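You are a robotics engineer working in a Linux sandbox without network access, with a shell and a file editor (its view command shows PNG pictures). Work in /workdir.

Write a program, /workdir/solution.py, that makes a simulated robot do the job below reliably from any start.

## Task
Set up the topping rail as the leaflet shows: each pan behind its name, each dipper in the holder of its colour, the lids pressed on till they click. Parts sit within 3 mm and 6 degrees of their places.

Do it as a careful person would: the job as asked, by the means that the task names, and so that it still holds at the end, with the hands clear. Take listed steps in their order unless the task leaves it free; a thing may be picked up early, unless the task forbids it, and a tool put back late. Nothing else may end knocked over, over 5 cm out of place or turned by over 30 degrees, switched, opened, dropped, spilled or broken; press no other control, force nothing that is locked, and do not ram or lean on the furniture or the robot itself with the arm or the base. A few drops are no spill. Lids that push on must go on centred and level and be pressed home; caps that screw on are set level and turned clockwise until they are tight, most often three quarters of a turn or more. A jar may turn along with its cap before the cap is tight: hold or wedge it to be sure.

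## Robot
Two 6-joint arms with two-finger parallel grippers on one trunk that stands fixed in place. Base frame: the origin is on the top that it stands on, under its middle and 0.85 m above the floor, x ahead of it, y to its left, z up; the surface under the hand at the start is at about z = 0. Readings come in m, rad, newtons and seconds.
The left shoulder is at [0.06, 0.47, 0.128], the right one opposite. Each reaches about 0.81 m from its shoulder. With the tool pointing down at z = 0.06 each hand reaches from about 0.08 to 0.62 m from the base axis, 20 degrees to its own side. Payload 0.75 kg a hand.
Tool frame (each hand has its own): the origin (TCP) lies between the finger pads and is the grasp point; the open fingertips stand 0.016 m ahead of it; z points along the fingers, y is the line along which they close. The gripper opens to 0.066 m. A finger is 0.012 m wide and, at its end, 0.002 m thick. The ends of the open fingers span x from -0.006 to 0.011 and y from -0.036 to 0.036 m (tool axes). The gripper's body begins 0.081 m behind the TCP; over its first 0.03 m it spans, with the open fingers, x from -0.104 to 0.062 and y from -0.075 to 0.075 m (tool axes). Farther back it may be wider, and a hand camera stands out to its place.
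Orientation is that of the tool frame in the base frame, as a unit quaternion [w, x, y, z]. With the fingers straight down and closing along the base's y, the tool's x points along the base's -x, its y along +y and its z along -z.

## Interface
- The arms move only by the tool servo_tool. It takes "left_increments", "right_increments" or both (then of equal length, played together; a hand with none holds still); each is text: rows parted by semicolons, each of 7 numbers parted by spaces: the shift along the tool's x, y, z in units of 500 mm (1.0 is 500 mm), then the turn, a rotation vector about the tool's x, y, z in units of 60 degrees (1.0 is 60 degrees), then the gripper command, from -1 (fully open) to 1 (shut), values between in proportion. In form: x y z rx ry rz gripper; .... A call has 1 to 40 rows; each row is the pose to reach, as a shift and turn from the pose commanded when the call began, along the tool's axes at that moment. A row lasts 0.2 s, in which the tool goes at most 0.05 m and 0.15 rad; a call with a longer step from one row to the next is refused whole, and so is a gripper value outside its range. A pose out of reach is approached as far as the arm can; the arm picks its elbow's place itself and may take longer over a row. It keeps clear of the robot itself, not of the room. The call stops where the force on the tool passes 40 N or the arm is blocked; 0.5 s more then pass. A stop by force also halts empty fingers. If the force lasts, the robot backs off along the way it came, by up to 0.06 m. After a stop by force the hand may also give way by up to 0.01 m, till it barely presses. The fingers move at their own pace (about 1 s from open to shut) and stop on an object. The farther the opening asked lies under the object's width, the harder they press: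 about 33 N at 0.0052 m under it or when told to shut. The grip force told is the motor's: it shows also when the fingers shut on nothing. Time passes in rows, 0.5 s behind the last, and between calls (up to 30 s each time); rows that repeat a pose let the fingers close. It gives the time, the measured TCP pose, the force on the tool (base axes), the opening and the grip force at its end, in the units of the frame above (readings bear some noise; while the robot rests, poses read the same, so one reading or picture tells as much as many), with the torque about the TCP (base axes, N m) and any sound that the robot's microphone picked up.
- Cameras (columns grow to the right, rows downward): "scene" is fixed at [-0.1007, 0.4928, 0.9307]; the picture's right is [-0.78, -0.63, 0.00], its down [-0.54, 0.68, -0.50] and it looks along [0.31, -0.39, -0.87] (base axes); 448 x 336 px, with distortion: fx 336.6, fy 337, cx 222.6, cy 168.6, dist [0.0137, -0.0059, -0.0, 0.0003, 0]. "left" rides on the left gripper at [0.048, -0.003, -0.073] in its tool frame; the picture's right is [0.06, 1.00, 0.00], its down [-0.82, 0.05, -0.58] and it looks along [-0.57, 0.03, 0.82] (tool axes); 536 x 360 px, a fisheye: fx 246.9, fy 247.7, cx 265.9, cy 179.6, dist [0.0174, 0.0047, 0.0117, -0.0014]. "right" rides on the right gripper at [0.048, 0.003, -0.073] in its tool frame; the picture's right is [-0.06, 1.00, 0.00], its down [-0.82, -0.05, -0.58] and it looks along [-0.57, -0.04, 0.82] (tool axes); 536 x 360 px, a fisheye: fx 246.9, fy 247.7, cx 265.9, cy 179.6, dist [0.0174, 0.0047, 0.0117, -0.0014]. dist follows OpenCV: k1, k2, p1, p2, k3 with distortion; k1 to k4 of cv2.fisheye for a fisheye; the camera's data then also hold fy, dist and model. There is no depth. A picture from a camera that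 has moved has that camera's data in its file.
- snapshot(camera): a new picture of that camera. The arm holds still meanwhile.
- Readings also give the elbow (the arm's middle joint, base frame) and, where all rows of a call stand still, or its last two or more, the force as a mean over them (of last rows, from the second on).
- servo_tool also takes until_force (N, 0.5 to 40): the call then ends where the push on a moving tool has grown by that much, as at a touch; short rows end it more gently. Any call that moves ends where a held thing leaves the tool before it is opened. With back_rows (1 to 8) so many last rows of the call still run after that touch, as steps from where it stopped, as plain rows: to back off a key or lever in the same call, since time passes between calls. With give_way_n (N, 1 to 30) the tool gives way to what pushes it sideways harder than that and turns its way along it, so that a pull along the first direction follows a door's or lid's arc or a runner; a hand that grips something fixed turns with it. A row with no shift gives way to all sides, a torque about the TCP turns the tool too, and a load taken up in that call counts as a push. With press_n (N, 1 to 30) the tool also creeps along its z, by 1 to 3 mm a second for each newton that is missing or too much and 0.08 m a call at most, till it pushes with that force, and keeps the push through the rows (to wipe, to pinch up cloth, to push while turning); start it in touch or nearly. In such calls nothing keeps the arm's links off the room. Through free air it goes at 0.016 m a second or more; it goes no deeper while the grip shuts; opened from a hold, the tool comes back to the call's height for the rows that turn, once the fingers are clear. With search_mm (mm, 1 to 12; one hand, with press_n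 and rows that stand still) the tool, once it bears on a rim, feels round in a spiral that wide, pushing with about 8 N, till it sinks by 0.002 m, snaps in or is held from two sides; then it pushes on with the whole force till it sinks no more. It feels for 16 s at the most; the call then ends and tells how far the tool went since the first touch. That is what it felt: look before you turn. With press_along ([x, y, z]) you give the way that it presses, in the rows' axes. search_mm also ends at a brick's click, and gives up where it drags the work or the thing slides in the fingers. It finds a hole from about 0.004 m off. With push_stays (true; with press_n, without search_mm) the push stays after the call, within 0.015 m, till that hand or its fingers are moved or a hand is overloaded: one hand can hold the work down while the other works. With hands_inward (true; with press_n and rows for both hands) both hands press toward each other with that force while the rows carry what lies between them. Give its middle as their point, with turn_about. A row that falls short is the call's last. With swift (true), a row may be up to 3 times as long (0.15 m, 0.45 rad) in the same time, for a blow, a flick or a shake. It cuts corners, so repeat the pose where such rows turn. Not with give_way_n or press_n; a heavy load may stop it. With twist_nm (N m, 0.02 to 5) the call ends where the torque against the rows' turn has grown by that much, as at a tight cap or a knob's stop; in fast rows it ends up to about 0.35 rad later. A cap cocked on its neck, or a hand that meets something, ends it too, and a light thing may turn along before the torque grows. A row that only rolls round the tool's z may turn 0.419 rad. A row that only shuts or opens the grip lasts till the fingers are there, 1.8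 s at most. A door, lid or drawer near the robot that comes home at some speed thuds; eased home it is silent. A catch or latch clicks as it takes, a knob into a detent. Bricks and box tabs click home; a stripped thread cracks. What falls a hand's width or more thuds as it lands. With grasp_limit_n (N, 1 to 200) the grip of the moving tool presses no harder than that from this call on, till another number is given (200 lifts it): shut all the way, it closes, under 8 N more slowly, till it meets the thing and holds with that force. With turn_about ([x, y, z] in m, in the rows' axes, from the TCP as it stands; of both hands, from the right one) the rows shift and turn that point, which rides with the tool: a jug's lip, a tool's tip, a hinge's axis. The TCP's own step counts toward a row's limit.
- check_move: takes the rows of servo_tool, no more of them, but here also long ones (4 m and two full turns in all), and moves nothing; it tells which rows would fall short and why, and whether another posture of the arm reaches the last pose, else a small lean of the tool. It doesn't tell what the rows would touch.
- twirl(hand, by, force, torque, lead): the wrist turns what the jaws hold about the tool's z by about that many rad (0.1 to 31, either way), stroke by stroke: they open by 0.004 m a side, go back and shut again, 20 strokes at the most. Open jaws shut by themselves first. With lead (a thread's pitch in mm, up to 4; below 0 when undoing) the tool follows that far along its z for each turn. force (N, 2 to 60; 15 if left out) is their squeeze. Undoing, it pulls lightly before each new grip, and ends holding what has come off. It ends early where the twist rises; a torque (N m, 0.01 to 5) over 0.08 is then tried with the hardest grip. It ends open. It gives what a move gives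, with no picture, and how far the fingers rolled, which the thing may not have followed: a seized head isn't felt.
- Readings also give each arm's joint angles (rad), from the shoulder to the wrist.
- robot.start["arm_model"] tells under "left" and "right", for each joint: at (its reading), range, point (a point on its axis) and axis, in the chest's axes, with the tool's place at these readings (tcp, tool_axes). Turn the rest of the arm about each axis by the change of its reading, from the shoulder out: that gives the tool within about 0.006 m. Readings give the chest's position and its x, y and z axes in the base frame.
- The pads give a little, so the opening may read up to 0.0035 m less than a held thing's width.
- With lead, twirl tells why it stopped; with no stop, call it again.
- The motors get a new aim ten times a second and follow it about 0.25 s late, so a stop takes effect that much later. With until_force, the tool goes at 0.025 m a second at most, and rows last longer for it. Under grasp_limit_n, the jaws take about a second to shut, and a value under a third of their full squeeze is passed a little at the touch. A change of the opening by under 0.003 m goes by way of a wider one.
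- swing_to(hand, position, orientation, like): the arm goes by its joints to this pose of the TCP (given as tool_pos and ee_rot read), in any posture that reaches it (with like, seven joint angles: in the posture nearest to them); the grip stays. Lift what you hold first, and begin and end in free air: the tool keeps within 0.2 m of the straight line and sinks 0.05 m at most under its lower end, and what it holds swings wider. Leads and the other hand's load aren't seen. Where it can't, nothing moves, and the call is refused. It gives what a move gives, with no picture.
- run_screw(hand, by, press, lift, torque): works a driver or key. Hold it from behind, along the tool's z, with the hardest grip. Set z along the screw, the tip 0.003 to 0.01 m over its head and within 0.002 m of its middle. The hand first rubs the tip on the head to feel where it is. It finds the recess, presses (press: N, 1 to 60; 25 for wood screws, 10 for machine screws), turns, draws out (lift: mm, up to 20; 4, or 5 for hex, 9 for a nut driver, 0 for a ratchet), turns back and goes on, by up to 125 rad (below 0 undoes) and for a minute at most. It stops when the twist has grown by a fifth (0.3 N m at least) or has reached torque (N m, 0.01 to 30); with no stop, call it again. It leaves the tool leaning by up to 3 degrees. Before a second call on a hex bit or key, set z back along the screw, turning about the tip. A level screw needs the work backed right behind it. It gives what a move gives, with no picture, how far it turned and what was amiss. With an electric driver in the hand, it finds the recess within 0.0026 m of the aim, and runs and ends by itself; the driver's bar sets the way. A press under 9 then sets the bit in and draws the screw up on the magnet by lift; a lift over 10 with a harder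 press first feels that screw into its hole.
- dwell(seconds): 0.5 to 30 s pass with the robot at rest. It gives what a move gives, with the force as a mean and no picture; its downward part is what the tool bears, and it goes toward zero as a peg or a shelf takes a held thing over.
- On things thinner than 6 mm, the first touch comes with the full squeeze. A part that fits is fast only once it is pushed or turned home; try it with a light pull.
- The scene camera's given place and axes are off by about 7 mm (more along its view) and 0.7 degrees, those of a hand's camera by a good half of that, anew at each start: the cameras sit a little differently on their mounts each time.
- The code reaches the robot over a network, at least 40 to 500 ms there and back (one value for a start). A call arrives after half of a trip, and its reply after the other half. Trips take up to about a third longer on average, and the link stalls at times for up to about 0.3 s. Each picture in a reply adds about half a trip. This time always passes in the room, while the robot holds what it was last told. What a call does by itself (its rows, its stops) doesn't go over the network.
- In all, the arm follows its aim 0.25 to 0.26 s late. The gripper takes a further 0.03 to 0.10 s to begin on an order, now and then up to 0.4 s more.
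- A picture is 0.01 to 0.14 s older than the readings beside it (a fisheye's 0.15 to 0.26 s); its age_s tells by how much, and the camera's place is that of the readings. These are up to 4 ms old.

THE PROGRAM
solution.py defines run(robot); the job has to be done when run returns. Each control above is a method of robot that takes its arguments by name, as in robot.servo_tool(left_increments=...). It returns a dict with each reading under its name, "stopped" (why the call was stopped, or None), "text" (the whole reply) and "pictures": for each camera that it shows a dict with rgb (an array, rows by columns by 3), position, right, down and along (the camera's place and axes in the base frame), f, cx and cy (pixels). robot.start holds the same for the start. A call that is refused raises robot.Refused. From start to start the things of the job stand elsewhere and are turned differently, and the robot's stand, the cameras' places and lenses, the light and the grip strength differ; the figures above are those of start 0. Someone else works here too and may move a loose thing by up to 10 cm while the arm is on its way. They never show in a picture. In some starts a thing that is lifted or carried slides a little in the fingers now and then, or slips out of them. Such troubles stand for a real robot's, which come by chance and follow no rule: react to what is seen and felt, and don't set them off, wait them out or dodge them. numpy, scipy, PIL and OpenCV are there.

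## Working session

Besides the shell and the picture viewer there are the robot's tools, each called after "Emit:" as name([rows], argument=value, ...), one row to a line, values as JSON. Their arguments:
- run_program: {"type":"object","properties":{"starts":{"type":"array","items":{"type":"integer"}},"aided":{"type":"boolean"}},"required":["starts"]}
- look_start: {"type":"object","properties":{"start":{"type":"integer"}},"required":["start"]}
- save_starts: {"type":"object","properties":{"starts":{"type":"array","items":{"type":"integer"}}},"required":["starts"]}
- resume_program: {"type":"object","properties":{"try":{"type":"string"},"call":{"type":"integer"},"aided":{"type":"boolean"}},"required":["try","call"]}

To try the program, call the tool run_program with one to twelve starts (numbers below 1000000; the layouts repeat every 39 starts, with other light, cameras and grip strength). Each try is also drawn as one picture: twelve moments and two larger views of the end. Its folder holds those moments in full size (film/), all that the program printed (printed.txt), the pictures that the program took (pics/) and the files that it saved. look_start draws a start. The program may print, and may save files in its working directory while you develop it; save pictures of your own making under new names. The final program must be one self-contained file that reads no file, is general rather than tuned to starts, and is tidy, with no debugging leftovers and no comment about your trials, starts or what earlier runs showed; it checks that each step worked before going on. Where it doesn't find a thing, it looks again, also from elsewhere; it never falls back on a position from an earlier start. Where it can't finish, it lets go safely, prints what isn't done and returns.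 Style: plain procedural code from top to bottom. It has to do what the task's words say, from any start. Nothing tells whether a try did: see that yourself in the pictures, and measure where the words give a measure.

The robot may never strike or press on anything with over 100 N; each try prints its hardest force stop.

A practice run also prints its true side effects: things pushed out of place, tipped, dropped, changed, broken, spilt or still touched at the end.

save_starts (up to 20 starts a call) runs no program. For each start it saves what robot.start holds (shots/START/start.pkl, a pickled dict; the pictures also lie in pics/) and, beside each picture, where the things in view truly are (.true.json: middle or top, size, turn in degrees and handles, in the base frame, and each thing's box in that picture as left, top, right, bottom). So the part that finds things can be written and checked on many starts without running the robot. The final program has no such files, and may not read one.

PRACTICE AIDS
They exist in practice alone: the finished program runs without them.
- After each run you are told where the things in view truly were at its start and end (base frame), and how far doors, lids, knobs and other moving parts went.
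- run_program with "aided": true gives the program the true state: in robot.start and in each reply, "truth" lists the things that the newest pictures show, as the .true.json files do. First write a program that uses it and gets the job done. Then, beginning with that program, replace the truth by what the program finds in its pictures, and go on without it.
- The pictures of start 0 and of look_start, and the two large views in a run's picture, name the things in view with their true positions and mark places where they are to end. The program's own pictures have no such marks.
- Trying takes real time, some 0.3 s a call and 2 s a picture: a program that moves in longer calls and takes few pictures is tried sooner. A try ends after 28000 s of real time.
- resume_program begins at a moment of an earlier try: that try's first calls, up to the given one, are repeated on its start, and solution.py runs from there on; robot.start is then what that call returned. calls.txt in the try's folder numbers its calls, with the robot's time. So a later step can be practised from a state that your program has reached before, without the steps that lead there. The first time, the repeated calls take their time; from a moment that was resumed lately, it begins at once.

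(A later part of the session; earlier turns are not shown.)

```bash
cd /workdir && cat src/g_survey.py src/h_plan.py
```

```text
# ---------------------------------------------------------------- calibration on the rail

RAIL = SHAPES["rail", None]
SIGHTING_NOISE = np.diag([0.0003 ** 2] * 3 + [0.0012 ** 2] * 3)


def rail_by_rings(view):
    """The rail's pose in one view of an uncalibrated camera, found from its red and yellow holders."""
    ring, hole = circle(0, 0, 0.027, 0.0225), np.vstack([circle(0, 0, 0.027, r, n=8) for r in (0.008, 0.036)])
    red, yellow = (candidates([view], [(colour, ring, 1), (colour, hole, -1)], [], {}, 4, yaws=[0])
                   for colour in ("red", "yellow"))
    fits = []
    for red_merit, at_red in red:
        for yellow_merit, at_yellow in yellow:
            x, y = (at_red - at_yellow)[:2, 3]
            if min(red_merit, yellow_merit) > 0.25 and abs(np.hypot(x, y) - 0.09) < 0.014:
                guess = flat(*at_yellow[:2, 3], 0, np.arctan2(y, x)) @ pose((0, -HOLDER_Y, 0))
                fits.append(fit([view], RAIL, guess, spread_of(0.004, 0.01, 3, 2.5)))
    return max(fits, key=lambda found: found[2], default=(None, None, 0.0))


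def rail_slopes(hand, joints, errors, seen):
    """How the rail's pose as a camera sees it changes with all that is calibrated."""
    base, J = true_camera(hand, joints, errors) @ seen, np.zeros((6, 37))
    for k, step in enumerate(1e-5 * np.eye(17)):
        J[:, 17 * HANDS.index(hand) + k] = gap(true_camera(hand, joints, errors + step) @ seen, base) / 1e-5
    J[[0, 1, 5], [34, 35, 36]] = -1
    return base, J


def calibrate(job, rail, sightings):
    """Fits both arms' errors and the rail's pose to the sightings. Gives their covariance and each misfit."""
    stiffness = np.r_[ERROR_SIZES, ERROR_SIZES, 1, 1, 1] ** -2.0
    for _ in range(5):
        H, misfits = np.diag(stiffness), []
        pull = -stiffness * np.r_[job["errors"]["left"], job["errors"]["right"], 0, 0, 0]
        for hand, joints, seen, information in sightings:
            there, J = rail_slopes(hand, joints, job["errors"][hand], seen)
            miss, W = gap(there, rail["pose"]), np.linalg.solve(np.eye(6) + information @ SIGHTING_NOISE, information)
            misfits.append(miss @ W @ miss)
            W = W / (1 + misfits[-1] / 20)
            H, pull = H + J.T @ W @ J, pull - J.T @ W @ miss
        step = np.linalg.solve(H, pull)
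        job["errors"] = {hand: job["errors"][hand] + step[17 * k:17 * k + 17] for k, hand in enumerate(HANDS)}
        rail["pose"] = nudged(rail["pose"], np.r_[step[34:36], 0, 0, 0, step[36]])
    return np.linalg.inv(H), np.array(misfits)


def camera_at(place, axes):
    """The tool pose that has the camera at this place."""
    return pose(np.array(place) - axes @ [0.048, 0, -0.073], axes)


def viewpoints(job, hand, target, count, distances_away):
    """Safe poses of varied roll and lean from which the hand's camera sees a point."""
    random, boxes, found = job["random"], obstacles(job, hand), []
    for k in range(count):
        for attempt in range(200):
            roll = 2 * np.pi * (k + random.uniform(-0.02, 0.02) * attempt + 0.5) / count - np.pi
            bearing = np.arctan2(*(target - SHOULDER[hand])[1::-1])
            axes = pointing(bearing + roll, random.uniform(-0.5, 0.3), random.uniform(-0.35, 0.35))
            sight = axes @ spin(1, -random.uniform(0.2, 0.4)) @ UP
            T = camera_at(target - random.uniform(*distances_away) * sight, axes)
            if (T[2, 3] > 0.165 and strain(job, hand, T, 0.1) < 0.4 and arm_room(job, hand, T, boxes) > 0.03
                    and overreach(job, T) < max(0.0, target[0] - back_line(job)) + 0.001):
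                found.append(T)
                break
    return found


def back_line(job):
    """Whatever isn't part of the job stands at the back of the counter, in line with the leaflet."""
    return min((thing["pose"][0, 3] - 0.03 for thing in job["things"] if thing["kind"] == "leaflet"), default=0.47)


def overreach(job, T):
    points = carry(T, HAND_BODY)
    return max(0.0, points[points[:, 2] < 0.36, 0].max(initial=0.0) - back_line(job))


def tour(job, hand, poses):
    """Views from as many of the poses as the hand can get to."""
    for T in poses:
        if strain(job, hand, T, 0.07) < np.inf:
            try:
                go(job, hand, T)
            except Trouble as trouble:
                note("tour", trouble) #dbg
                continue
            yield look(job, hand)


def new_thing(kind, colour, T):
    return {"kind": kind, "colour": colour, "shape": SHAPES[kind, colour], "pose": T, "place": None}


def learn_arms(job):
    """Finds the rail and calibrates each arm on pictures of it. Gives the pictures."""
    views, sightings, rail, covariance = [], [], None, None
    for hand in HANDS:
        good = 0
        for attempt in range(5):
            middle = carry(rail["pose"], [0, 0, 0.04]) if rail else np.array([0.32, -0.04 + 0.04 * attempt, 0.04])
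            for view in tour(job, hand, viewpoints(job, hand, middle, 5, (0.22, 0.33))):
                views.append(view)
                share = 0.0
                if any(sighting[0] == hand for sighting in sightings):
                    J = rail_slopes(hand, view["joints"], job["errors"][hand], inverse(view["camera"]) @ rail["pose"])[1]
                    T, information, share = fit([view], RAIL, rail["pose"], 2 * J @ covariance @ J.T + 9 * SIGHTING_NOISE)
                if share < 0.6:
                    T, information, share = rail_by_rings(view)
                note("cal", hand, view["call"], share) #dbg
                if share >= 0.6:
                    if rail is None:
                        rail = new_thing("rail", None, flat(*T[:2, 3], 0, yaw_of(T)))
                        job["things"].append(rail)
                    sightings.append((hand, view["joints"], inverse(view["camera"]) @ T, information))
                    covariance, misfits = calibrate(job, rail, sightings)
                    good = sum(sighting[0] == hand and misfit < 25 for sighting, misfit in zip(sightings, misfits))
            if good >= 9:
                break
        if good < 5:
            raise Trouble(f"the {hand} camera didn't find the rail")
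    note("misfits", misfits, "rail", rail["pose"][:2, 3], np.degrees(yaw_of(rail["pose"])), job["errors"]["left"] * 1e3, job["errors"]["right"] * 1e3) #dbg
    job["rail"] = rail
    return [dict(view, camera=true_camera(view["hand"], view["joints"], job["errors"][view["hand"]])) for view in views]


# ---------------------------------------------------------------- the survey

# Where the camera goes (x, y, z) and the hand's yaw and lean in degrees.
SURVEY = {"left": [(0.27, 0.10, 0.35, 0, -15), (0.37, 0.12, 0.30, 20, 0), (0.36, 0.30, 0.34, 0, -15),
                   (0.25, 0.40, 0.34, 0, -15), (0.17, 0.25, 0.33, -60, -25), (0.10, 0.24, 0.33, -130, -20),
                   (0.17, 0.06, 0.33, -160, -20), (0.33, 0.09, 0.30, -110, -15)],
          "right": [(0.27, -0.11, 0.35, 0, -15), (0.38, -0.13, 0.30, -20, 0), (0.47, -0.32, 0.33, 0, -10),
                    (0.40, -0.56, 0.33, 0, -15), (0.28, -0.52, 0.33, -20, -20), (0.28, -0.32, 0.33, 30, -20),
                    (0.12, -0.28, 0.33, 130, -20), (0.14, -0.10, 0.33, 160, -20), (0.33, -0.13, 0.30, 110, -15)]}
WANTED = {("leaflet", None): 1, **{("pan", colour): 1 for colour in SLOT_X}, ("pack", None): 2, ("lid", None): 3,
          **{("dipper", colour): 1 for colour in SLOT_X}, ("bar", None): 2}


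def survey_poses(hand, shift=0.0):
    return [camera_at((x - shift, y, z), pointing(np.radians(yaw) + 10 * shift, np.radians(lean)))
            for x, y, z, yaw, lean in SURVEY[hand]]


def screens(job, but=None):
    """The opaque boxes of all things but one."""
    return [solid for thing in job["things"] if thing is not but for solid in solids_of(thing["shape"], thing["pose"])]


def best_views(views, shape, T, others, count=5):
    def worth(view):
        away = np.linalg.norm(view["camera"][:3, 3] - T[:3, 3])
        return len(visible_edges(view, shape, T, others)[0]) / away ** 2 if away < 0.6 else 0

    return sorted(views, key=worth)[-count:]


def cap_sign(views, T, others):
    """How plainly the views show a cap at the end of an ice pack to which T's x points; below zero for none."""
    x, y = np.meshgrid(np.arange(0.055, 0.0615, 0.001), np.linspace(-0.018, 0.018, 37))
    points, flanks, signs = carry(T, np.stack([x, y, np.full_like(x, 0.012)], -1)), np.abs(y[:, 0]) > 0.0095, []
    for view in views:
        eye, pixels = view["camera"][:3, 3], to_pixels(view, view["camera"], points)
        sight = carry(inverse(T), eye) - [0.055, 0, 0.012]
        if (np.linalg.norm(sight) < 0.42 and unit(sight)[0] > -0.15 and abs(unit(sight)[1]) < 0.6
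                and look_up(view["clear"], pixels).min() > 0.99 and not shadowed(eye, points[::6, 3], others).any()):
            tone = look_up(view["soft"], pixels).reshape(len(y), -1)
            slope, mean = np.polyfit(y[flanks, 0], tone[flanks], 1)
            rest = (tone - y[:, :1] * slope - mean) ** 2
            signs.append(np.sqrt(rest[np.abs(y[:, 0]) < 0.0075].mean()) / (np.sqrt(rest[flanks].mean()) + 0.5))
    return np.log(np.median(signs or [3.0]) / 3 + 0.01)


def search(job, views, level=0.003):
    """Adds the wanted things that the views show at this level and that aren't known yet."""
    maps = {}
    for kind, colour in dict.fromkeys(missing(job)):
        shape, others, found = SHAPES[kind, colour], screens(job), []
        taken = stacked([MAST] + FEET + [(thing["pose"], *part) for thing in job["things"]
                                         for part in thing["shape"]["opaque" if level > 0.01 else "solid"]])
        for merit, T in candidates(views, shape["marks"], solids_of(RAIL, job["rail"]["pose"]), maps, 25, level=level):
            if merit < 0.5 or len(found) > 5 or distances(carry(T, shape["core"]), taken).min() < -0.004:
                continue
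            tilt = 3 if kind == "pack" or job["lost"] else 0.5
            spread = spread_of(0.003, 0.003, tilt, 6 if kind in ("dipper", "leaflet") else 3)
            T, _, share = fit(best_views(views, shape, T, others), shape, T, spread, others)
            note("  cand", kind, colour, T[:3, 3] * 1e3, round(np.degrees(yaw_of(T))), "%.2f %.2f" % (merit, share)) #dbg
            if merit + share > (1.2 if kind == "leaflet" else 1.52):
                found.append((merit + share, T))
        for _, T in sorted(found, key=lambda entry: -entry[0]):
            twin = any(np.linalg.norm(thing["pose"][:3, 3] - T[:3, 3]) < 0.02 for thing in job["things"])
            if (kind, colour) in missing(job) and not twin:
                note("found", kind, colour, T[:3, 3] * 1e3, round(np.degrees(yaw_of(T))), "tilt %.1f" % np.degrees(tilt_of(T))) #dbg
                job["things"].append(new_thing(kind, colour, T))


def missing(job):
    known = [(thing["kind"], thing["colour"]) for thing in job["things"]]
    return [name for name, count in WANTED.items() for _ in range(count - known.count(name))]


def hands_for(point):
    return sorted(HANDS, key=lambda hand: np.linalg.norm(point - SHOULDER[hand]))


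def look_at(job, hand, point, count, distances_away):
    return list(tour(job, hand, viewpoints(job, hand, point, count, distances_away)))


def find_caps(job, views):
    """Turns each loose ice pack's frame so that its x points to the cap; looks closer where that isn't plain."""
    for pack in (thing for thing in job["things"] if thing["kind"] == "pack" and not thing["place"]):
        for attempt in range(3):
            ends, point = (pack["pose"], pack["pose"] @ flat(0, 0, 0, np.pi)), pack["pose"][:3, 3]
            signs = [cap_sign(views, T, screens(job, pack)) for T in ends]
            note("cap", np.array(signs)) #dbg
            pack["pose"] = ends[np.argmax(signs)]
            if max(signs) > 0.3 and np.ptp(signs) > 0.8:
                break
            views = views + look_at(job, hands_for(point)[attempt == 1], point, 3, (0.22, 0.27))


def search_rail(job, views):
    """Finds the rail anew after it was shifted. Tells whether the views show it."""
    rail, fits = job["rail"], []
    yaws = np.degrees(yaw_of(rail["pose"])) + np.arange(-30, 31, 1.5)
    others = [solid for thing in job["things"] if thing is not rail and not is_on_rail(job, thing)
              for solid in solids_of(thing["shape"], thing["pose"])]
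    for _, T in candidates(views, RAIL["marks"], [], {}, 3, yaws, 0.0):
        fits.append(fit(best_views(views, RAIL, T, others), RAIL, T, spread_of(0.004, 0.0007, 0.15, 1.5), others))
    T, _, share = max(fits, key=lambda found: found[2])
    note("search rail", [round(f[2], 2) for f in fits], gap(T, rail["pose"]) * 1e3) #dbg
    if share > 0.56:
        move_rail(job, T)
    return share > 0.56


def on_rail(job, T):
    return inverse(job["rail"]["pose"]) @ T


def is_on_rail(job, thing):
    x, y = on_rail(job, thing["pose"])[:2, 3]
    return abs(x) < 0.14 and abs(y) < 0.088 and not any(thing is held for held in job["held"].values())


def move_rail(job, T):
    change = T @ inverse(job["rail"]["pose"])
    for thing in [thing for thing in job["things"] if is_on_rail(job, thing)]:
        thing["pose"] = change @ thing["pose"]


# ---------------------------------------------------------------- planning
# For each kind: where the fingertips may go (point, yaw, width gripped), the fingers' leans (degrees), how much
# wider they open to take it and to let it go, the turns that leave it the same, where it waits over its place
# (in the rail's axes), how high over it it is lined up, and how closely.

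ACROSS_X, ACROSS_Y = (np.pi / 2, -np.pi / 2), (0.0, np.pi)
HANDLING = {
    "pack": {"grips": [((x, 0, 0.01), yaw, 0.0536) for x in (-0.035, 0.035) for yaw in ACROSS_Y],
             "leans": (0, 8, 16, 24, 32), "open": 0.012, "loose": 0.005, "turns": (0.0,),
             "wait": (0, 0, 0.098), "near": 0.02, "within": 0.0009},
    "bar": {"grips": [((0, y, 0.004), yaw, 0.014) for y in (-0.024, -0.012, 0, 0.012, 0.024) for yaw in ACROSS_X],
            "leans": (0, 12, 24, 36), "open": 0.016, "loose": 0.01, "turns": ACROSS_Y,
            "wait": (0, 0, 0.036), "near": 0.019, "within": 0.0005},
    "pan": {"grips": [((0, y, 0.041), yaw, 0.01) for y in (-0.0493, 0.0493) for yaw in ACROSS_Y]
            + [((x, 0, 0.041), yaw, 0.01) for x in (-0.0393, 0.0393) for yaw in ACROSS_X],
            "leans": (0, 12, 24, 36), "open": 0.014, "loose": 0.008, "turns": ACROSS_Y,
            "wait": (0, 0, 0.072), "near": 0.012, "within": 0.0009},
    "lid": {"grips": [((0, 0, 0.012), yaw, 0.0128) for yaw in ACROSS_X] + [((0, 0, 0.012), yaw, 0.0386) for yaw in ACROSS_Y],
            "leans": (0, 12, 24, 36), "open": 0.018, "loose": 0.012, "turns": ACROSS_Y,
            "wait": (0, 0, 0.05), "near": 0.013, "within": 0.0007},
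    "dipper": {"grips": [((0, GRIP_Y, 0.092), yaw, 0.0152) for yaw in ACROSS_X]
               + [((0, GRIP_Y, 0.092), yaw, 0.01) for yaw in ACROSS_Y],
               "leans": (0, 15, 30, 45, 60), "open": 0.018, "loose": 0.014, "turns": (0.0,),
               "wait": (0, -0.012, 0.032), "near": 0.016, "within": 0.0007}}
LOOK_HEIGHT, TRAY = 0.055, 0.006


def grips_of(job, kind, banks=(0,)):
    """The ways to hold a thing: the hand, the tool's pose in the thing's frame, the width gripped and a cost."""
    leans = np.radians(sorted({s * lean for lean in HANDLING[kind]["leans"] for s in (-1, 1)}))
    for (point, yaw, width), lean, bank, hand in product(HANDLING[kind]["grips"], leans, np.radians(banks), HANDS):
        lift = 0.006 * abs(np.sin(lean)) + 0.2 * width * abs(np.sin(bank))
        tool = pose(point + lift * UP, pointing(yaw, lean, bank)) @ pose((-0.0025, 0, -FINGERTIP))
        name = (kind, hand, point, yaw, lean, bank)
        cost = (3 if lean > 0 else 1.5) * lean ** 2 + (12 * abs(point[1] * np.sin(yaw) + 0.012) if kind == "bar" else 0)
        yield {"name": name, "hand": hand, "tool": tool, "width": width, "cost": cost + job["failures"].get(name, 0)}


def release_pose(kind, seat, tool, opening, boxes):
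    """The tool's pose for letting a thing go. Where the fingers can't get so deep, its far edge is set down first."""
    if kind not in ("pack", "pan"):
        return seat @ tool
    tips = carry(tool, [0, 0, FINGERTIP])
    k = np.argmax(np.abs(tips[:2]))
    away = -np.sign(tips[k]) * np.eye(3)[k]
    edge = away * 0.0505 + 0.004 * UP if kind == "pack" else away * (0.0443, 0.0543)[k] + FLANGE * UP
    for angle in np.radians(np.arange(0, 26 if kind == "pack" else 12, 0.5)):
        T = seat @ pose(edge, Rotation.from_rotvec(angle * np.cross(UP, away)).as_matrix()) @ pose(-edge) @ tool
        if finger_room(T, opening, boxes) > 0.001:
            break
    return T


def waiting_pose(job, kind, T):
    return pose(T[:3, 3] + job["rail"]["pose"][:3, :3] @ HANDLING[kind]["wait"], T[:3, :3])


def awkwardness(job, hand, low, high, opening, boxes, least, spare=0.1):
    """The cost of working between two poses; infinite where the fingers have less room than least."""
    cost = max(strain(job, hand, T, spare) for T in (low, high))
    if cost == np.inf:
        return cost
    poses = [nudged(low, share * gap(high, low)) for share in (0, 0.3, 0.6, 1)]
    arm = min(arm_room(job, hand, T, boxes) for T in poses)
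    fingers = min(finger_room(T, opening, boxes) for T in poses)
    if arm < 0.004 or fingers < least:
        return np.inf
    return cost + 60 * max(0.0, 0.02 - arm) + 100 * max(0.0, least + 0.003 - fingers) + 10 * overreach(job, low)


def open_for(kind, grip):
    return min(WIDEST, grip["width"] + HANDLING[kind]["open"])


def loose_for(kind, grip):
    return grip["width"] + HANDLING[kind]["loose"]


def costs_at(job, thing, T, grips):
    """For each grip, the cost of taking the thing from the pose T or setting it down there."""
    boxes = {hand: obstacles(job, hand, thing) for hand in HANDS}
    return np.array([awkwardness(job, grip["hand"], T @ grip["tool"], raised(T @ grip["tool"], LOOK_HEIGHT),
                                 open_for(thing["kind"], grip), boxes[grip["hand"]], 0.0015) for grip in grips])


def costs_on_rail(job, kind, place, grips):
    """For each grip (rows) and each turn of the thing (columns), the cost of setting it into a place."""
    boxes, turns = {hand: obstacles(job, hand) for hand in HANDS}, HANDLING[kind]["turns"]
    costs = np.full((len(grips), len(turns)), np.inf)
    for (i, grip), (j, turn) in product(enumerate(grips), enumerate(turns)):
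        hand, opening = grip["hand"], loose_for(kind, grip)
        seat = job["rail"]["pose"] @ place @ flat(0, 0, 0, turn)
        if kind == "pack" or strain(job, hand, seat @ grip["tool"]) < np.inf:
            T = release_pose(kind, seat, grip["tool"], opening, boxes[hand])
            costs[i, j] = (awkwardness(job, hand, T, waiting_pose(job, kind, T), opening, boxes[hand], 0.0009)
                           + 20 * (T - seat @ grip["tool"])[2, 3] + grip["cost"])
    return costs


def free_spots(job, thing):
    """Level, free poses for a thing on the counter or on a tray, those nearest to both shoulders first."""
    hull = thing["shape"]["hull"]
    boxes = stacked([MAST] + FEET + [(other["pose"], *part) for other in job["things"] if other is not thing
                                     for part in other["shape"]["solid"]])
    foot = hull[hull[:, 2] == 0]
    foot = foot + 0.014 * unit(foot)
    spots = product(np.arange(0.11, back_line(job) - 0.04, 0.025), np.arange(-0.3, 0.31, 0.03))
    for x, y in sorted(spots, key=lambda spot: np.hypot(spot[0] - 0.06, 0.47 + abs(spot[1]))):
        for yaw in np.radians(np.arange(0, 360, 30)):
            cells = np.round((carry(flat(x, y, 0, yaw), foot)[:, :2] - [MAP_X[0], MAP_Y[0]]) / CELL).astype(int)
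            green = job["trays"][tuple(cells.T + MARGIN)]
            T = flat(x, y, TRAY * green[0], yaw)
            if np.all(green == green[0]) and distances(carry(T, hull), boxes).min() > 0.022:
                yield T


def plan_relay(job, thing, last_grips, last_costs):
    """A grip and a spot to which a thing can be brought so that one of the last grips can take it on from there."""
    for banks in ((0,), (-8, 8), (-16, 16), (-24, 24)):
        grips = list(grips_of(job, thing["kind"], banks))
        costs = costs_at(job, thing, thing["pose"], grips) + [grip["cost"] for grip in grips]
        if costs.min() < 3:
            break
    first, last = ([k for k in np.argsort(c)[:8] if c[k] < np.inf] for c in (costs, last_costs))
    found = []
    for spot in islice(free_spots(job, thing), 0, 1500 if first and last else 0, 5):
        bring = costs[first] + costs_at(job, thing, spot, [grips[k] for k in first])
        if bring.min() < np.inf:
            fetch = last_costs[last] + costs_at(job, thing, spot, [last_grips[k] for k in last])
            found.append((bring.min() + fetch.min(), grips[first[bring.argmin()]], spot))
    return min(found, key=lambda plan: plan[0], default=(np.inf, None, None))


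def cheapest_move(job, things, places):
    """The next move for like things and their places: thing, grip, and a place on the rail or else a spot beside it."""
    kind = things[0]["kind"]
    grips = list(grips_of(job, kind))
    taking = np.array([costs_at(job, thing, thing["pose"], grips) for thing in things])
    setting = np.array([costs_on_rail(job, kind, place["pose"], grips) for place in places])
    direct = taking[:, None, :, None] + setting[None]
    best = direct.min((2, 3))
    foreign = [[thing["colour"] != place["colour"] for place in places] for thing in things]
    pairs = zip(*linear_sum_assignment(np.minimum(best, 6) + 100 * np.array(foreign)))
    i, j = min(pairs, key=lambda pair: min(best[pair], 6 + taking[pair[0]].min(), 20))
    note("plan", kind, best.ravel()) #dbg
    if best[i, j] > 2.5:
        cost, grip, spot = plan_relay(job, things[i], grips, setting[j].min(1))
        note("relay", cost, None if spot is None else (spot[:3, 3] * 1e3, np.degrees(yaw_of(spot)))) #dbg
        if cost + 0.8 < best[i, j]:
            return things[i], grip, None, spot
    if best[i, j] == np.inf:
        raise Trouble(f"no hand can bring the {kind} to its place")
    g, turn = np.unravel_index(direct[i, j].argmin(), direct.shape[2:])
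    return things[i], grips[g], places[j], places[j]["pose"] @ flat(0, 0, 0, HANDLING[kind]["turns"][turn])


def plan_move(job, things, places):
    """The cheapest move for which there are free ways to the thing and on with it."""
    for _ in range(8):
        thing, grip, place, T = cheapest_move(job, things, places)
        kind, hand, tool = thing["kind"], grip["hand"], grip["tool"]
        start, goal, boxes = raised(thing["pose"] @ tool, LOOK_HEIGHT), raised(T @ tool, LOOK_HEIGHT), obstacles(job, hand, thing)
        if place:
            goal = waiting_pose(job, kind, release_pose(kind, job["rail"]["pose"] @ T, tool, loose_for(kind, grip), boxes))
        if (find_way(job, hand, PARKED[hand], start, obstacles(job, hand), open_for(kind, grip))
                and find_way(job, hand, start, goal, boxes, grip["width"], carry(inverse(tool), thing["shape"]["hull"]))):
            return thing, grip, place, T
        job["failures"][grip["name"]] = job["failures"].get(grip["name"], 0) + 4
    raise Trouble(f"no free way for the {things[0]['kind']}")
```

```bash
cd /workdir && cat src/i_work.py src/j_run.py
```

```text
# ---------------------------------------------------------------- keeping track of things

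SEEN = 0.55


def tool_in(job, view):
    return true_tool(view["hand"], view["joints"], job["errors"][view["hand"]])


def forget(job, thing):
    """Notes that a thing has to be looked for."""
    note("FORGET", thing["kind"], thing["colour"], thing["pose"][:3, 3] * 1e3) #dbg
    job["lost"].append(thing)
    if thing is not job["rail"]:
        job["things"] = [other for other in job["things"] if other is not thing]
    if thing["place"]:
        thing["place"]["done"] = False


def check_surroundings(job, view):
    """Makes sure that the rail and the loose things in this view are still where they were."""
    for thing in job["things"]:
        shape, T, others = thing["shape"], thing["pose"], screens(job, thing)
        if (thing["kind"] != "leaflet" and (thing is job["rail"] or not is_on_rail(job, thing))
                and np.linalg.norm((view["camera"] - T)[:3, 3]) < 0.33 and len(visible_edges(view, shape, T, others)[0]) > 35
                and snap_to_edges([view], shape, T, T, spread_of(0.0015, 0.001, 0.5, 1), others, (2.0, 1.3, 1.0))[2] < 0.42):
            forget(job, thing)
    if job["lost"]:
        raise Trouble("something was moved")


def locate(job, thing, view, guess):
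    """Measures where a thing stands, near a guess."""
    spread = spread_of(0.003, 0.0006, 1 if thing["kind"] == "pack" else 0.4, 3)
    T, _, share = fit([view], thing["shape"], guess, spread, screens(job, thing))
    note("locate", thing["kind"], view["call"], "%.2f" % share, gap(T, guess) * 1e3, T[:3, 3] * 1e3) #dbg
    seen(view, thing, T) #dbg
    if share < SEEN:
        forget(job, thing)
        raise Trouble(f"the {thing['kind']} isn't where it was")
    thing["pose"] = T


def is_holding(job, hand):
    return job["held"][hand] is not None and read_opening(job, hand) > 0.6 * job["held"][hand]["grip"]["width"]


def check_hold(job, view, margin):
    """Measures how the hand holds its thing. What was known stays unless another pose fits better by margin."""
    hand, tool = view["hand"], tool_in(job, view)
    thing = job["held"][hand]
    known, shape, others = tool @ thing["in_hand"], thing["shape"], screens(job, thing)
    arm = known[:3, 3] - carry(tool, [0, 0, FINGERTIP - 0.004])
    J = np.block([[tool[:3, :3], np.cross(tool[:3, :3].T, arm).T], [np.zeros((3, 3)), tool[:3, :3]]])
    sway = 0.04 if thing["kind"] == "pan" or thing["grip"]["name"][-1] else 0.01
    spread = J @ np.diag([0.0015, 0.0004, 0.0015, sway, 0.04, 0.01]) ** 2 @ J.T
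    best, thing["pose"] = margin + snap_to_edges([view], shape, known, known, 0.01 * spread, others, (1.0, 1.0))[2], known
    for widening, doubt in ((1, 0.0), (12, 0.06)):
        T, _, share = fit([view], shape, known, widening * spread, others)
        note("hold", thing["kind"], view["call"], "%.2f %.2f" % (best - margin, share), gap(inverse(tool) @ T, thing["in_hand"]) * 1e3) #dbg
        if share - doubt > best:
            best, thing["pose"] = share, T
        if best > 0.7:
            break
    seen(view, thing, thing["pose"]) #dbg
    if not is_holding(job, hand) or best < SEEN - 0.05:
        raise Trouble(f"the {thing['kind']} isn't in the hand as it should be")
    thing["in_hand"] = inverse(tool) @ thing["pose"]


def rail_in(job, view):
    """The rail's pose as this view shows it, so that the camera's own errors drop out; None if it isn't there."""
    known = job["rail"]["pose"]
    level = flat(*known[:2, 3], 0, yaw_of(known))
    T, _, share = fit([view], RAIL, level, spread_of(0.002, 0.0007, 0.15, 0.6), screens(job, job["rail"]))
    note("rail", view["call"], "%.2f" % share, gap(T, level) * 1e3) #dbg
    seen(view, job["rail"], T) #dbg
    return T if share > 0.5 else None


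def find_rail_while_holding(job, hand):
    """Looks for the rail from higher up, without tipping what the hand holds."""
    rise(job, hand, 0.08)
    top, views = job["goal"][hand], []
    for x, y in ((0, 0), (0, 0.07), (0, -0.07), (-0.07, 0), (0.04, 0)):
        T = nudged(top, np.array([x, y, 0, 0, 0, 0]))
        if strain(job, hand, T, 0.05) < np.inf and arm_room(job, hand, T, obstacles(job, hand)) > 0.02:
            slide(job, hand, T)
            views.append(look(job, hand))
            job["held"][hand]["pose"] = T @ job["held"][hand]["in_hand"]
            if search_rail(job, views):
                return
    forget(job, job["rail"])
    raise Trouble("the rail isn't where it was")


def inspect(job, hand, thing, seat):
    """Measures from several sides how a thing lies near its seat (given in the rail's frame)."""
    views = [look(job, hand)] + look_at(job, hand, carry(job["rail"]["pose"] @ seat, [0, 0, 0.02]), 3, (0.17, 0.23))
    rails = [(view, T) for view in views if (T := rail_in(job, view)) is not None]
    if len(rails) < min(2, len(views)):
        forget(job, job["rail"])
        forget(job, thing)
        raise Trouble("the rail isn't where it was")
    move_rail(job, rails[-1][1])
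    views = [dict(view, camera=job["rail"]["pose"] @ inverse(T) @ view["camera"]) for view, T in rails]
    shape, others = thing["shape"], screens(job, thing)
    seated, _, share = fit(views, shape, job["rail"]["pose"] @ seat, spread_of(0.003, 0.0003, 0.15, 2.5), others)
    free, _, free_share = fit(views, shape, seated, spread_of(0.003, 0.005, 4, 3), others)
    thing["pose"] = free if free_share > share + 0.05 else seated
    note("RESULT", thing["kind"], views[-1]["call"], len(views), "%.2f" % share, gap(on_rail(job, seated), seat) * 1e3, "%.2f" % free_share, gap(on_rail(job, free), seat) * 1e3) #dbg
    for view, T in rails: seen(view, thing, T @ on_rail(job, thing["pose"])) #dbg
    if max(share, free_share) < SEEN - 0.05:
        forget(job, thing)
        raise Trouble(f"the {thing['kind']} isn't at its place")


# ---------------------------------------------------------------- taking and setting down

OVER = 0.028


def take(job, thing, grip):
    hand, tool, known = grip["hand"], grip["tool"], thing["pose"]
    checkpoint(job, "take") #dbg
    go(job, hand, raised(known @ tool, LOOK_HEIGHT))
    set_opening(job, hand, open_for(thing["kind"], grip))
    for attempt in range(4):
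        view = look(job, hand)
        locate(job, thing, view, known)
        check_surroundings(job, view)
        if miss_of(tool_in(job, view), raised(thing["pose"] @ tool, OVER)) < 0.0015:
            break
        settle(job, hand, raised(thing["pose"] @ tool, OVER), 0.001)
    slide(job, hand, thing["pose"] @ tool)
    note("  down", gap(job["goal"][hand], tool_now(job, hand)) * 1e3) #dbg
    view = look(job, hand)
    locate(job, thing, view, thing["pose"])
    if np.linalg.norm(gap(tool_in(job, view), thing["pose"] @ tool)[:3]) > 0.005:
        raise Trouble(f"the fingers didn't get round the {thing['kind']}")
    set_opening(job, hand, 0.0)
    note("shut", read_opening(job, hand), job["reading"][hand + "_finger_force"]) #dbg
    if abs(read_opening(job, hand) - grip["width"] + 0.001) > 0.004:
        forget(job, thing)
        raise Trouble(f"the fingers missed the {thing['kind']}")
    off_centre = gap(inverse(tool_in(job, view)) @ thing["pose"], inverse(tool))
    thing.update(grip=grip, home=thing["pose"], in_hand=nudged(inverse(tool), off_centre * [1, 0, 1, 0, 1, 0]))
    job["held"][hand] = thing
    slide(job, hand, raised(job["goal"][hand], LOOK_HEIGHT))
    check_hold(job, look(job, hand), 0.0)


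def let_go(job, hand):
    thing = job["held"][hand]
    thing["pose"], job["held"][hand] = tool_now(job, hand) @ thing["in_hand"], None
    set_opening(job, hand, loose_for(thing["kind"], thing["grip"]))
    slide(job, hand, raised(job["goal"][hand], max(LOOK_HEIGHT, HANDLING[thing["kind"]]["wait"][2] - 0.02)))


def set_down(job, hand, spot):
    """Sets the held thing on the counter."""
    thing = job["held"][hand]
    go(job, hand, raised(spot @ inverse(thing["in_hand"]), LOOK_HEIGHT))
    check_hold(job, look(job, hand), 0.02)
    settle(job, hand, raised(spot @ inverse(thing["in_hand"]), 0.012), 0.0015)
    slide(job, hand, raised(spot @ inverse(thing["in_hand"]), -0.0005))
    let_go(job, hand)
    thing["pose"] = spot


# ---------------------------------------------------------------- setting into the rail

def tool_for(job, hand, seat):
    """The tool's pose for letting the held thing go at a seat (given in the rail's frame)."""
    thing = job["held"][hand]
    kind, opening = thing["kind"], loose_for(thing["kind"], thing["grip"])
    T = release_pose(kind, job["rail"]["pose"] @ seat, inverse(thing["in_hand"]), opening,
                     obstacles(dict(job, things=[job["rail"]]), hand))
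    if awkwardness(job, hand, T, waiting_pose(job, kind, T), opening, obstacles(job, hand, thing), -0.001, 0.0) == np.inf:
        raise Trouble(f"the {kind} can't be set in with this grip")
    return T


def line_up(job, hand, seat):
    """Brings the held thing just over its seat."""
    kind = job["held"][hand]["kind"]
    near, within = HANDLING[kind]["near"], HANDLING[kind]["within"]
    go(job, hand, waiting_pose(job, kind, tool_for(job, hand, seat)))
    for attempt in range(4):
        view = look(job, hand)
        check_hold(job, view, 0.08 if attempt else 0.0)
        rail = rail_in(job, view)
        if rail is None:
            if attempt:
                slide(job, hand, waiting_pose(job, kind, job["goal"][hand]))
            find_rail_while_holding(job, hand)
            return False
        move_rail(job, rail)
        T = tool_for(job, hand, seat)
        note("line up", attempt, gap(raised(T, near), tool_in(job, view)) * 1e3) #dbg
        if miss_of(tool_in(job, view), raised(T, near)) < within * (1.4 + 0.4 * attempt):
            break
        if attempt == 0:
            settle(job, hand, waiting_pose(job, kind, T), 0.002, 2)
        settle(job, hand, raised(T, near), within)
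    return True


def press_lid(job, hand, T):
    """Pushes the held lid down until it clicks. Tells whether it did."""
    job["heard"] = ""
    slide(job, hand, T)
    for _ in range(6):
        note("press", gap(T, tool_now(job, hand)) * 1e3, job["reading"][hand + "_force"], job["heard"]) #dbg
        if "snap" in job["heard"] or job["reading"][hand + "_force"][2] > 28:
            break
        slide(job, hand, raised(job["goal"][hand], -0.004))
    slide(job, hand, T)
    return "snap" in job["heard"]


def lower(job, hand, T):
    """Lowers the held thing into its seat. Tells whether it got there."""
    slide(job, hand, T)
    note("  down", gap(T, tool_now(job, hand)) * 1e3, job["reading"][hand + "_force"]) #dbg
    return gap(tool_now(job, hand), T)[2] < 0.0045


def set_in(job, hand, seat):
    """Sets the held thing into a seat on the rail and lets go of it."""
    kind = job["held"][hand]["kind"]
    checkpoint(job, "set_in", seat) #dbg
    for _ in range(5):
        if line_up(job, hand, seat):
            T = tool_for(job, hand, seat)
            checkpoint(job, "lined", seat) #dbg
            if (press_lid if kind == "lid" else lower)(job, hand, T):
                look(job, hand) #dbg
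                return let_go(job, hand)
            look(job, hand) #dbg
            note("RETRY", kind, job["robot"].count) #dbg
            slide(job, hand, waiting_pose(job, kind, T))
    raise Trouble(f"the {kind} doesn't go into its place")


# ---------------------------------------------------------------- the job

PLACES = {"pack": [(None, flat(s * PACK_X, WELL_Y, FLOOR)) for s in (-1, 1)],
          "bar": [(None, flat(s * POCKET_X, WELL_Y, POCKET_FLOOR)) for s in (-1, 1)],
          "pan": [(colour, flat(x, WELL_Y, PAN_SEAT)) for colour, x in SLOT_X.items()],
          "lid": [(None, flat(x, WELL_Y, PAN_SEAT + LID_SEAT)) for x in SLOT_X.values()],
          "dipper": [(colour, flat(x, HOLDER_Y, LEDGE)) for colour, x in SLOT_X.items()]}


def new_job(robot):
    job = {"robot": robot, "reading": dict(robot.start), "heard": "", "random": np.random.default_rng(0),
           "things": [], "lost": [], "rail": None, "failures": {},
           "held": dict.fromkeys(HANDS), "opening": dict.fromkeys(HANDS, WIDEST),
           "errors": dict.fromkeys(HANDS, np.zeros(17)),
           "places": [{"kind": kind, "colour": colour, "pose": T, "done": False, "tries": 0}
                      for kind in PLACES for colour, T in PLACES[kind]]}
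    for name in ("offset", "trim", "side", "heading", "joints", "aim", "goal"):
        job[name] = dict.fromkeys(HANDS, np.zeros(6))
    for hand in HANDS:
        start_afresh(job, hand)
    return job


def take_stock(job, views):
    """Looks over the whole counter, from other places again while something is missing."""
    for shift in (0.0, 0.04, -0.03):
        for hand in HANDS[::-1]:
            views += tour(job, hand, survey_poses(hand, shift))
        search_rail(job, views[-8:])
        search(job, views)
        if not missing(job):
            break
    job["trays"] = map_of(views, "green", TRAY, screens(job))[0] > 0.3
    find_caps(job, views)


def find_again(job):
    """Looks round the places where things were lost; if that fails, over the whole counter."""
    views, lost = [], job["lost"]
    for turn, thing in product((0, 1, 0), lost):
        point = np.r_[thing["pose"][:2, 3], 0.03]
        views += look_at(job, hands_for(point)[turn], point, 4, (0.25, 0.35))
        if views and (all(other is not job["rail"] for other in lost) or search_rail(job, views)):
            for level in (0.003, 0.028, 0.035, 0.071, 0.085) if is_on_rail(job, thing) else (0.003,):
                search(job, views, level)
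            if not missing(job):
                find_caps(job, views)
                break
    else:
        job["things"] = [thing for thing in job["things"] if is_on_rail(job, thing) or thing["kind"] == "leaflet"]
        take_stock(job, views)
    job["lost"] = []


def seat_for(job, kind, T):
    """Where a part is aimed at: the outer pans a little apart from the middle one, a lid where its pan is."""
    if kind == "pan":
        return pose((0.008 * T[0, 3], 0, 0)) @ T
    if kind == "lid":
        pans = [on_rail(job, thing["pose"]) for thing in job["things"] if thing["kind"] == "pan"]
        pan = min(pans, key=lambda other: np.linalg.norm((other - T)[:3, 3]))
        return flat(*pan[:2, 3], T[2, 3], yaw_of(T) + (yaw_of(pan) - yaw_of(T) + np.pi / 2) % np.pi - np.pi / 2)
    return T


def sits_right(job, thing, T):
    step = gap(on_rail(job, thing["pose"]), T)
    return np.linalg.norm(step[:2]) < 0.0025 and step[2] < 0.002 and np.linalg.norm(step[3:]) < 0.06


def free_hand(job, hand):
    """After a step that failed: gets the hand clear, and puts back what it still holds."""
    thing = job["held"][hand]
    if is_holding(job, hand):
        rise(job, hand, 0.03)
        return set_down(job, hand, thing["home"] if not is_on_rail(job, {"pose": thing["home"]}) else next(free_spots(job, thing)))
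    if thing:
        thing["pose"], job["held"][hand] = tool_now(job, hand) @ thing["in_hand"], None
        forget(job, thing)
    rise(job, hand, max(0.0, 0.17 - job["goal"][hand][2, 3]))


def move_one(job, things, places):
    thing, grip, place, T = plan_move(job, things, places)
    hand = grip["hand"]
    note("MOVE", thing["kind"], hand, "call", job["robot"].count, thing["pose"][:3, 3] * 1e3, "to", T[:3, 3] * 1e3, "tool", grip["tool"][:3, 3] * 1e3, grip["tool"][:3, 2]) #dbg
    try:
        take(job, thing, grip)
        if place is None:
            return set_down(job, hand, T)
        set_in(job, hand, seat_for(job, thing["kind"], T))
        inspect(job, hand, thing, T)
        if not sits_right(job, thing, T): note("MISPLACED", thing["kind"]) #dbg
        if sits_right(job, thing, T) or thing["kind"] in ("pack", "pan", "lid"):
            thing["place"], place["done"] = place, True
    except Trouble as trouble:
        note("TROUBLE", job["robot"].count, trouble) #dbg
        checkpoint(job, "trouble", (hand, T)) #dbg
        look(job, hand) #dbg
        job["failures"][grip["name"]] = job["failures"].get(grip["name"], 0) + 0.3
        if not job["held"][hand]:
            set_opening(job, hand, open_for(thing["kind"], grip))
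        free_hand(job, hand)


def do_step(job, kind):
    for _ in range(12):
        if job["lost"]:
            find_again(job)
        places = [place for place in job["places"] if place["kind"] == kind and not place["done"]]
        things = [thing for thing in job["things"] if thing["kind"] == kind and not thing["place"]]
        if not places:
            return
        if len(things) < len(places):
            raise Trouble(f"a {kind} can't be found")
        move_one(job, things, places)
    raise Trouble(f"a {kind} doesn't get to its place")


def run(robot):
    job = new_job(robot)
    take_stock(job, learn_arms(job))
    for kind in PLACES:
        do_step(job, kind)
    for hand in HANDS:
        go(job, hand, PARKED[hand])
    print("done") #dbg
```

```bash
cd /workdir && ls runs/015_start41 runs/015_start42 && for s in 41; do echo == $s; grep -vE "cand|^cal|^  went" runs/015_start$s/notes.txt | cut -c1-220 | sed -n '1,400p' | awk '/MOVE pan/{p=1} p' | head -120; done
```

```text
runs/015_start41:
calls.txt
film
film.png
log.pkl
notes.txt
pics
printed.txt
seen.pkl
solution.py
states.pkl

runs/015_start42:
calls.txt
film
film.png
pics
printed.txt
solution.py
== 41
MOVE pan left call 363 [455.7 281.3   5.3] to [-90.   27.3  35.5] tool [39.3  2.5 57. ] [ 0.  0. -1.]
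locate pan 367 0.84 [ 0.1 -0.   0.6  1.6 -0.7  0.2] [455.8 281.3   5.9]
  settle 368 [-0.3  1.3 -2.1  4.5  3.8 -3.6] [-1.5  3.4  2.8 -2.6 -0.8 -4.1]
  settle 369 [-0.3 -0.1  0.4  0.1  3.2  0.9] [-0.2  0.6 -2.2  1.4  4.5  0.1]
locate pan 370 0.83 [ 0.2 -0.2  0.6  3.9 -0.5 -1.6] [456.  281.    5.9]
  down [ 0.2 -0.1  0.3  2.7  2.7  3.2]
locate pan 372 0.79 [-0.1  0.5 -0.   6.4  2.6 -2. ] [455.9 281.5   5.9]
shut 0.0093 32.6
hold pan 375 0.36 0.49 [  0.7   0.3  -2.4 -17.   -2.9 -10.3]
hold pan 375 0.49 0.61 [  2.1 -17.8  16.7 463.7  58.1  17. ]
hold pan 377 0.62 0.67 [ 0.2 -4.6  2.1 77.2 15.2  4. ]
hold pan 377 0.67 0.77 [ -2.8  -0.7  11.9  54.  -63.4 -27.5]
rail 377 0.85 [ 0.1 -0.1 -0.5  0.7 -0.8 -1.4]
line up 0 [ -1.4   8.3 -55.  -55.4 -55.2   6. ]
  settle 378 [ 0.5 -0.1 -1.7  2.5 11.6 -1.4] [-2.5  9.4 -6.5  2.7  9.5  0.1]
  settle 379 [ -6.7   4.  -25.9  42.3  43.6 -20.2] [  3.9  41.7  23.5 -12.9  -1.2 -13.1]
  settle 380 [ -6.    4.2 -24.2  39.7  55.3   1.7] [  2.   40.3  19.9 -12.7   2.5  12.2]
STOP 381 left time: 1060.4
left_tool_pos: [0.3809, 0.1933, 0.1316]
left_ee_rot: [0.279, 0.96, 0.013, 0.015]
left_force: [-2.8, 0.7, -2.5]
left_moment: [0.13, -0.46, 0.12]
left_grip_width: 0.0063
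left_finger_force: 32.5
left_joint angles: [0.497, 0.079, 0.0, 1.911, 0.604, 0.922, -2.936]
left_elbow: [0.133, 0.43, 0.422]
right_tool_pos: [0.2672, -0.4724, 0.2674]
right_ee_rot: [-0.002, -0.022, 1.0, 0.009]
right_force: [0.3, 0.5, 0.6]
right_moment: [0.01, 0.01, -0.03]
right_grip_width: 0.0239
right_finger_force: 0.0
right_joint angles: [-0.031, -0.489, 0.0, 1.904, 0.019, 1.731, -0.073]
right_elbow: [-0.028, -0.4
TROUBLE 381 the left arm was stopped (stopped in row 10 (left hand): the force on the tool passed its limit at 40 N (the readings are from after the stop); the commanded pose is now the measured one)
hold pan 385 0.35 0.60 [  3.6   1.3   0.1 -12.6  39.7   5.1]
hold pan 385 0.58 0.68 [ -5.3 -14.3   2.4 192.6  17.1   4.4]
  settle 386 [ 1.7  2.1 -2.8  2.5 -2.6 -7.7] [-12.6   9.5   2.9  65.2 -14.  -82.1]
  settle 387 [ -0.   -2.   -0.4   6.4   1.8 -15.8] [  2.5   4.2  -5.2  32.6   5.2 -45.8]
  settle 388 [ -0.4  -0.7  -0.1   3.    1.2 -11. ] [ -1.    0.6  -1.4  41.5   3.1 -51.6]
plan pan [0.4 0.5 0.8 0.4 0.5 0.7 0.4 0.5 0.7]
MOVE pan left call 391 [455.9 281.5   5.9] to [-90.   27.3  35.5] tool [39.3 -2.5 57. ] [ 0.  0. -1.]
locate pan 395 0.63 [ -1.2   5.1  -0.6  -0.5   6.6 -28.4] [454.7 286.7   5.4]
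  settle 396 [  1.    1.4  -1.9   3.6  -0.  -11.6] [ -2.5   4.    1.   -3.8  -3.7 -12.7]
  settle 397 [ 0.4 -0.3 -0.6  2.5  1.3  2.9] [ 1.1  3.5 -2.9 -1.8  1.7  4.6]
locate pan 398 0.56 [  1.3   1.2  -0.2  -0.1   0.9 -22. ] [457.1 282.7   5.8]
  settle 399 [ 0.7  0.1 -0.4  3.2  3.   5.1] [-0.2  4.7 -5.5 -1.7  4.9  5.4]
locate pan 400 0.60 [  1.4   3.9  -0.   -5.4   0.6 -27.9] [457.2 285.4   5.9]
  settle 401 [-0.  -0.7 -0.8  4.6 -0.8 -1.1] [ 3.8  2.5 -0.7 -4.8 -0.6  4.6]
locate pan 402 0.58 [  0.5   1.1  -0.1  -1.6  -0.3 -37.7] [456.3 282.6   5.8]
  settle 403 [ 0.1 -0.5 -0.6  1.5 -1.5  0.9] [ 1.9  1.1  0.5 -2.1 -2.3  3.7]
  down [ -0.1   1.1 -11.7   8.3  14.2   8.1]
locate pan 405 0.62 [ 0.2  2.9 -0.3 -5.9  2.8  3.3] [456.5 285.5   5.5]
TROUBLE 405 the fingers didn't get round the pan
plan pan [0.5 0.5 1.1 0.4 0.5 0.7 0.4 0.5 0.7]
MOVE pan left call 408 [278.8 416.8   4.8] to [ 0.  27.3 35.5] tool [ -2.5 -49.3  57. ] [ 0.  0. -1.]
locate pan 412 0.82 [ 0.4 -0.3  0.5  0.6  1.1  3.3] [279.2 416.5   5.3]
  settle 413 [ 1.8  2.4 -2.2  9.  -0.7 -7.7] [ -3.3   8.7  -0.5 -10.2  -7.1  -6.1]
  settle 414 [ 0.3  0.3  0.2  3.4 -3.8 -3.4] [ 1.8 -1.6  0.8 -4.7 -2.2  0.7]
locate pan 415 0.73 [ 0.4 -0.8  0.9 -1.4  0.9  3.1] [279.2 416.    5.7]
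  down [ 0.1  2.3  0.1  2.  -1.  -1. ]
locate pan 417 0.76 [ 0.1 -0.1  0.2  0.7 -2.1 -2.2] [279.2 415.9   5.9]
shut 0.0101 33.1
hold pan 420 0.31 0.42 [ 1.3  0.8  0.7 -7.6 40.   2.5]
hold pan 420 0.42 0.58 [  -0.2    5.    12.  -133.4    7.2    7.3]
hold pan 423 0.52 0.53 [-0.4 -0.3  0.7  0.8 -5.9 -1.7]
hold pan 423 0.53 0.71 [   0.8   19.5   14.  -346.7    8.3  -10.4]
rail 423 0.60 [-0.4  0.3 -0.4  0.2  0.   0.1]
line up 0 [  -5.9    2.2  -69.5   19.1 -329.2  -16.7]
  settle 424 [-0.3  3.  -3.5 -1.5 -3.  -9.7] [ -1.4 -13.8  33.7  -3.5 -25.2  -1.4]
  settle 425 [-0.1  2.5 -5.3  9.9  7.  -2.7] [-2.7 -0.1 16.   2.3 -6.2 -3.8]
  settle 426 [ -2.2   0.8 -23.2  30.7  32.7  10.2] [-2.4 39.7  8.3 16.8 -5.4  5.6]
  settle 427 [ -1.2   0.8 -22.7  43.8  23.   -2.9] [ 0.3 42.9  4.1  4.6  0.1 -5. ]
  settle 428 [ -0.9   1.3 -22.   41.8  21.5  -0.5] [-0.4 40.5  5.9  3.5 -0.6 -2.4]
  settle 429 [ -1.8   2.9 -21.5  38.1  21.2   3. ] [-0.1 32.8 16.3  3.1 -4.9  3.7]
TROUBLE 429 the left hand doesn't get to its goal
hold pan 434 0.57 0.66 [-0.5 -5.  -2.1 65.4 -2.1 10. ]
hold pan 434 0.64 0.69 [-0.8 -6.3  0.  82.7 -7.  13.8]
  settle 435 [-0.2  1.9 -2.4 10.2  8.5 -7.2] [  1.    9.2  -1.2 -10.6   2.   -0.8]
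  settle 436 [-0.8  1.2 -1.2 -2.7  5.1 -0.3] [-4.5  2.5  2.7  1.3 -0.1 -6. ]
plan pan [0.5 0.5 1.1 0.4 0.5 0.7 0.4 0.5 0.7]
MOVE pan left call 439 [279.2 415.9   5.9] to [ 0.  27.3 35.5] tool [ 2.5 49.3 57. ] [ 0.  0. -1.]
locate pan 443 0.53 [ 8.1 -1.1  0.5 -1.  -1.2 -0.5] [287.3 414.8   6.4]
FORGET pan yellow [279.2 415.9   5.9]
TROUBLE 443 the pan isn't where it was
found pan yellow [302.  414.8   4.9] 91 tilt 0.7
plan pan [0.5 0.5 1.1 0.4 0.5 0.7 0.4 0.5 0.7]
MOVE pan left call 455 [302.  414.8   4.9] to [ 0.  27.3 35.5] tool [  2.5 -49.3  57. ] [ 0.  0. -1.]
locate pan 458 0.78 [-0.1 -0.9  1.3  2.2  4.5  3.7] [301.9 413.9   6.2]
  settle 459 [ 3.1  2.7 -2.   4.7  4.1 -8.1] [ -8.3  14.4  -8.5  -4.3  -1.  -14.5]
  settle 460 [ 0.2 -0.  -0.6  3.4 -3.2  0.3] [ 2.5  0.   2.1 -4.4 -4.8  4.9]
locate pan 461 0.74 [  0.7  -0.3  -0.9   7.6 -11.1   7.3] [302.8 414.5   4. ]
  down [-0.2  0.9 -0.9  0.2 -4.8  0.9]
locate pan 463 0.75 [-0.   1.4  0.3  6.3 -0.6 -7.5] [302.7 415.8   4.3]
shut 0.0095 32.8
hold pan 466 0.33 0.52 [ -0.1  -3.2   5.   79.7 -23.1   2.4]
hold pan 466 0.52 0.54 [ -3.7  -3.9   3.1  96.9 -88.1  10.9]
hold pan 469 0.56 0.61 [-0.5 -0.3  0.6 11.3 -7.8  6.5]
hold pan 469 0.61 0.63 [  1.9   1.3  -1.  -23.   20.8 -37. ]
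rail 469 0.71 [ 0.2 -0.   0.  -0.2 -0.1 -0.8]
line up 0 [  0.5   4.1 -68.6  16.7   0.    3.8]
  settle 470 [ -1.    2.9  -3.9  -1.1   7.4 -10.7] [ -3.8 -13.6  36.4   6.6 -20.1 -13.3]
  settle 471 [-0.9  2.3 -5.4 15.6  7.3  3.8] [-0.   3.  13.3 -2.   1.1  3.5]
  settle 472 [-11.4  -2.5 -24.9  36.4  37.5  -7. ] [17.  34.3 24.9 12.5 -8.2  8.9]
  settle 473 [ -9.3  -2.5 -25.   40.8  36.4 -14. ] [14.8 41.3 13.5  9.3 -0.9 -0.4]
  settle 474 [ -9.8  -0.3 -24.2  49.4  36.7 -22.4] [15.  38.3 15.7  5.   7.  -8.4]
  settle 475 [ -8.4   0.  -23.4  42.4  29.4 -18.4] [13.3 32.2 23.5  2.5 -4.4 -5.5]
TROUBLE 475 the left hand doesn't get to its goal
hold pan 480 0.49 0.54 [ -0.6   1.1  -1.3 -23.7 -12.4  -2.4]
hold pan 480 0.52 0.69 [ 2.1 -6.6 11.6 87.9 39.5  1.2]
  settle 481 [ 0.5  2.6 -3.3  2.8 11.1 -5.3] [ -6.9  13.1  -2.3  -3.    0.9 -10.9]
  settle 482 [-0.5  0.2 -0.7  4.9  1.1  0.2] [ 2.5  0.9  1.9 -4.5 -1.   4.9]
plan pan [0.5 0.5 1.1 0.5 0.5 0.7 0.4 0.5 0.7]
MOVE pan left call 485 [302.7 415.8   4.3] to [ 0.  27.3 35.5] tool [-2.5 49.3 57. ] [ 0.  0. -1.]
locate pan 489 0.65 [ 9.7  0.7  0.5  0.4  1.1 -7.4] [312.5 416.6   4.9]
  settle 490 [  2.3   2.8  -2.5   0.8  -2.6 -13.1] [-14.8   8.3   3.1  -1.3 -13.9 -27.2]
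  settle 491 [  0.1  -0.4   0.7   7.7   1.4 -10. ] [ 8.4  2.  -4.2 -8.   5.6  2.1]
locate pan 492 0.58 [ 7.8  0.5  1.6 -1.8 -5.1 -8.6] [310.5 416.3   5.9]
  settle 493 [  0.3   0.8  -0.3   9.4   8.2 -10.7] [ 2.2  8.5 -5.5 -7.3  7.4 -5.2]
  settle 494 [-0.  -0.7  0.5  0.9 -3.4  0.5] [ 5.2 -2.5  0.1 -2.2 -0.6  6.7]
```

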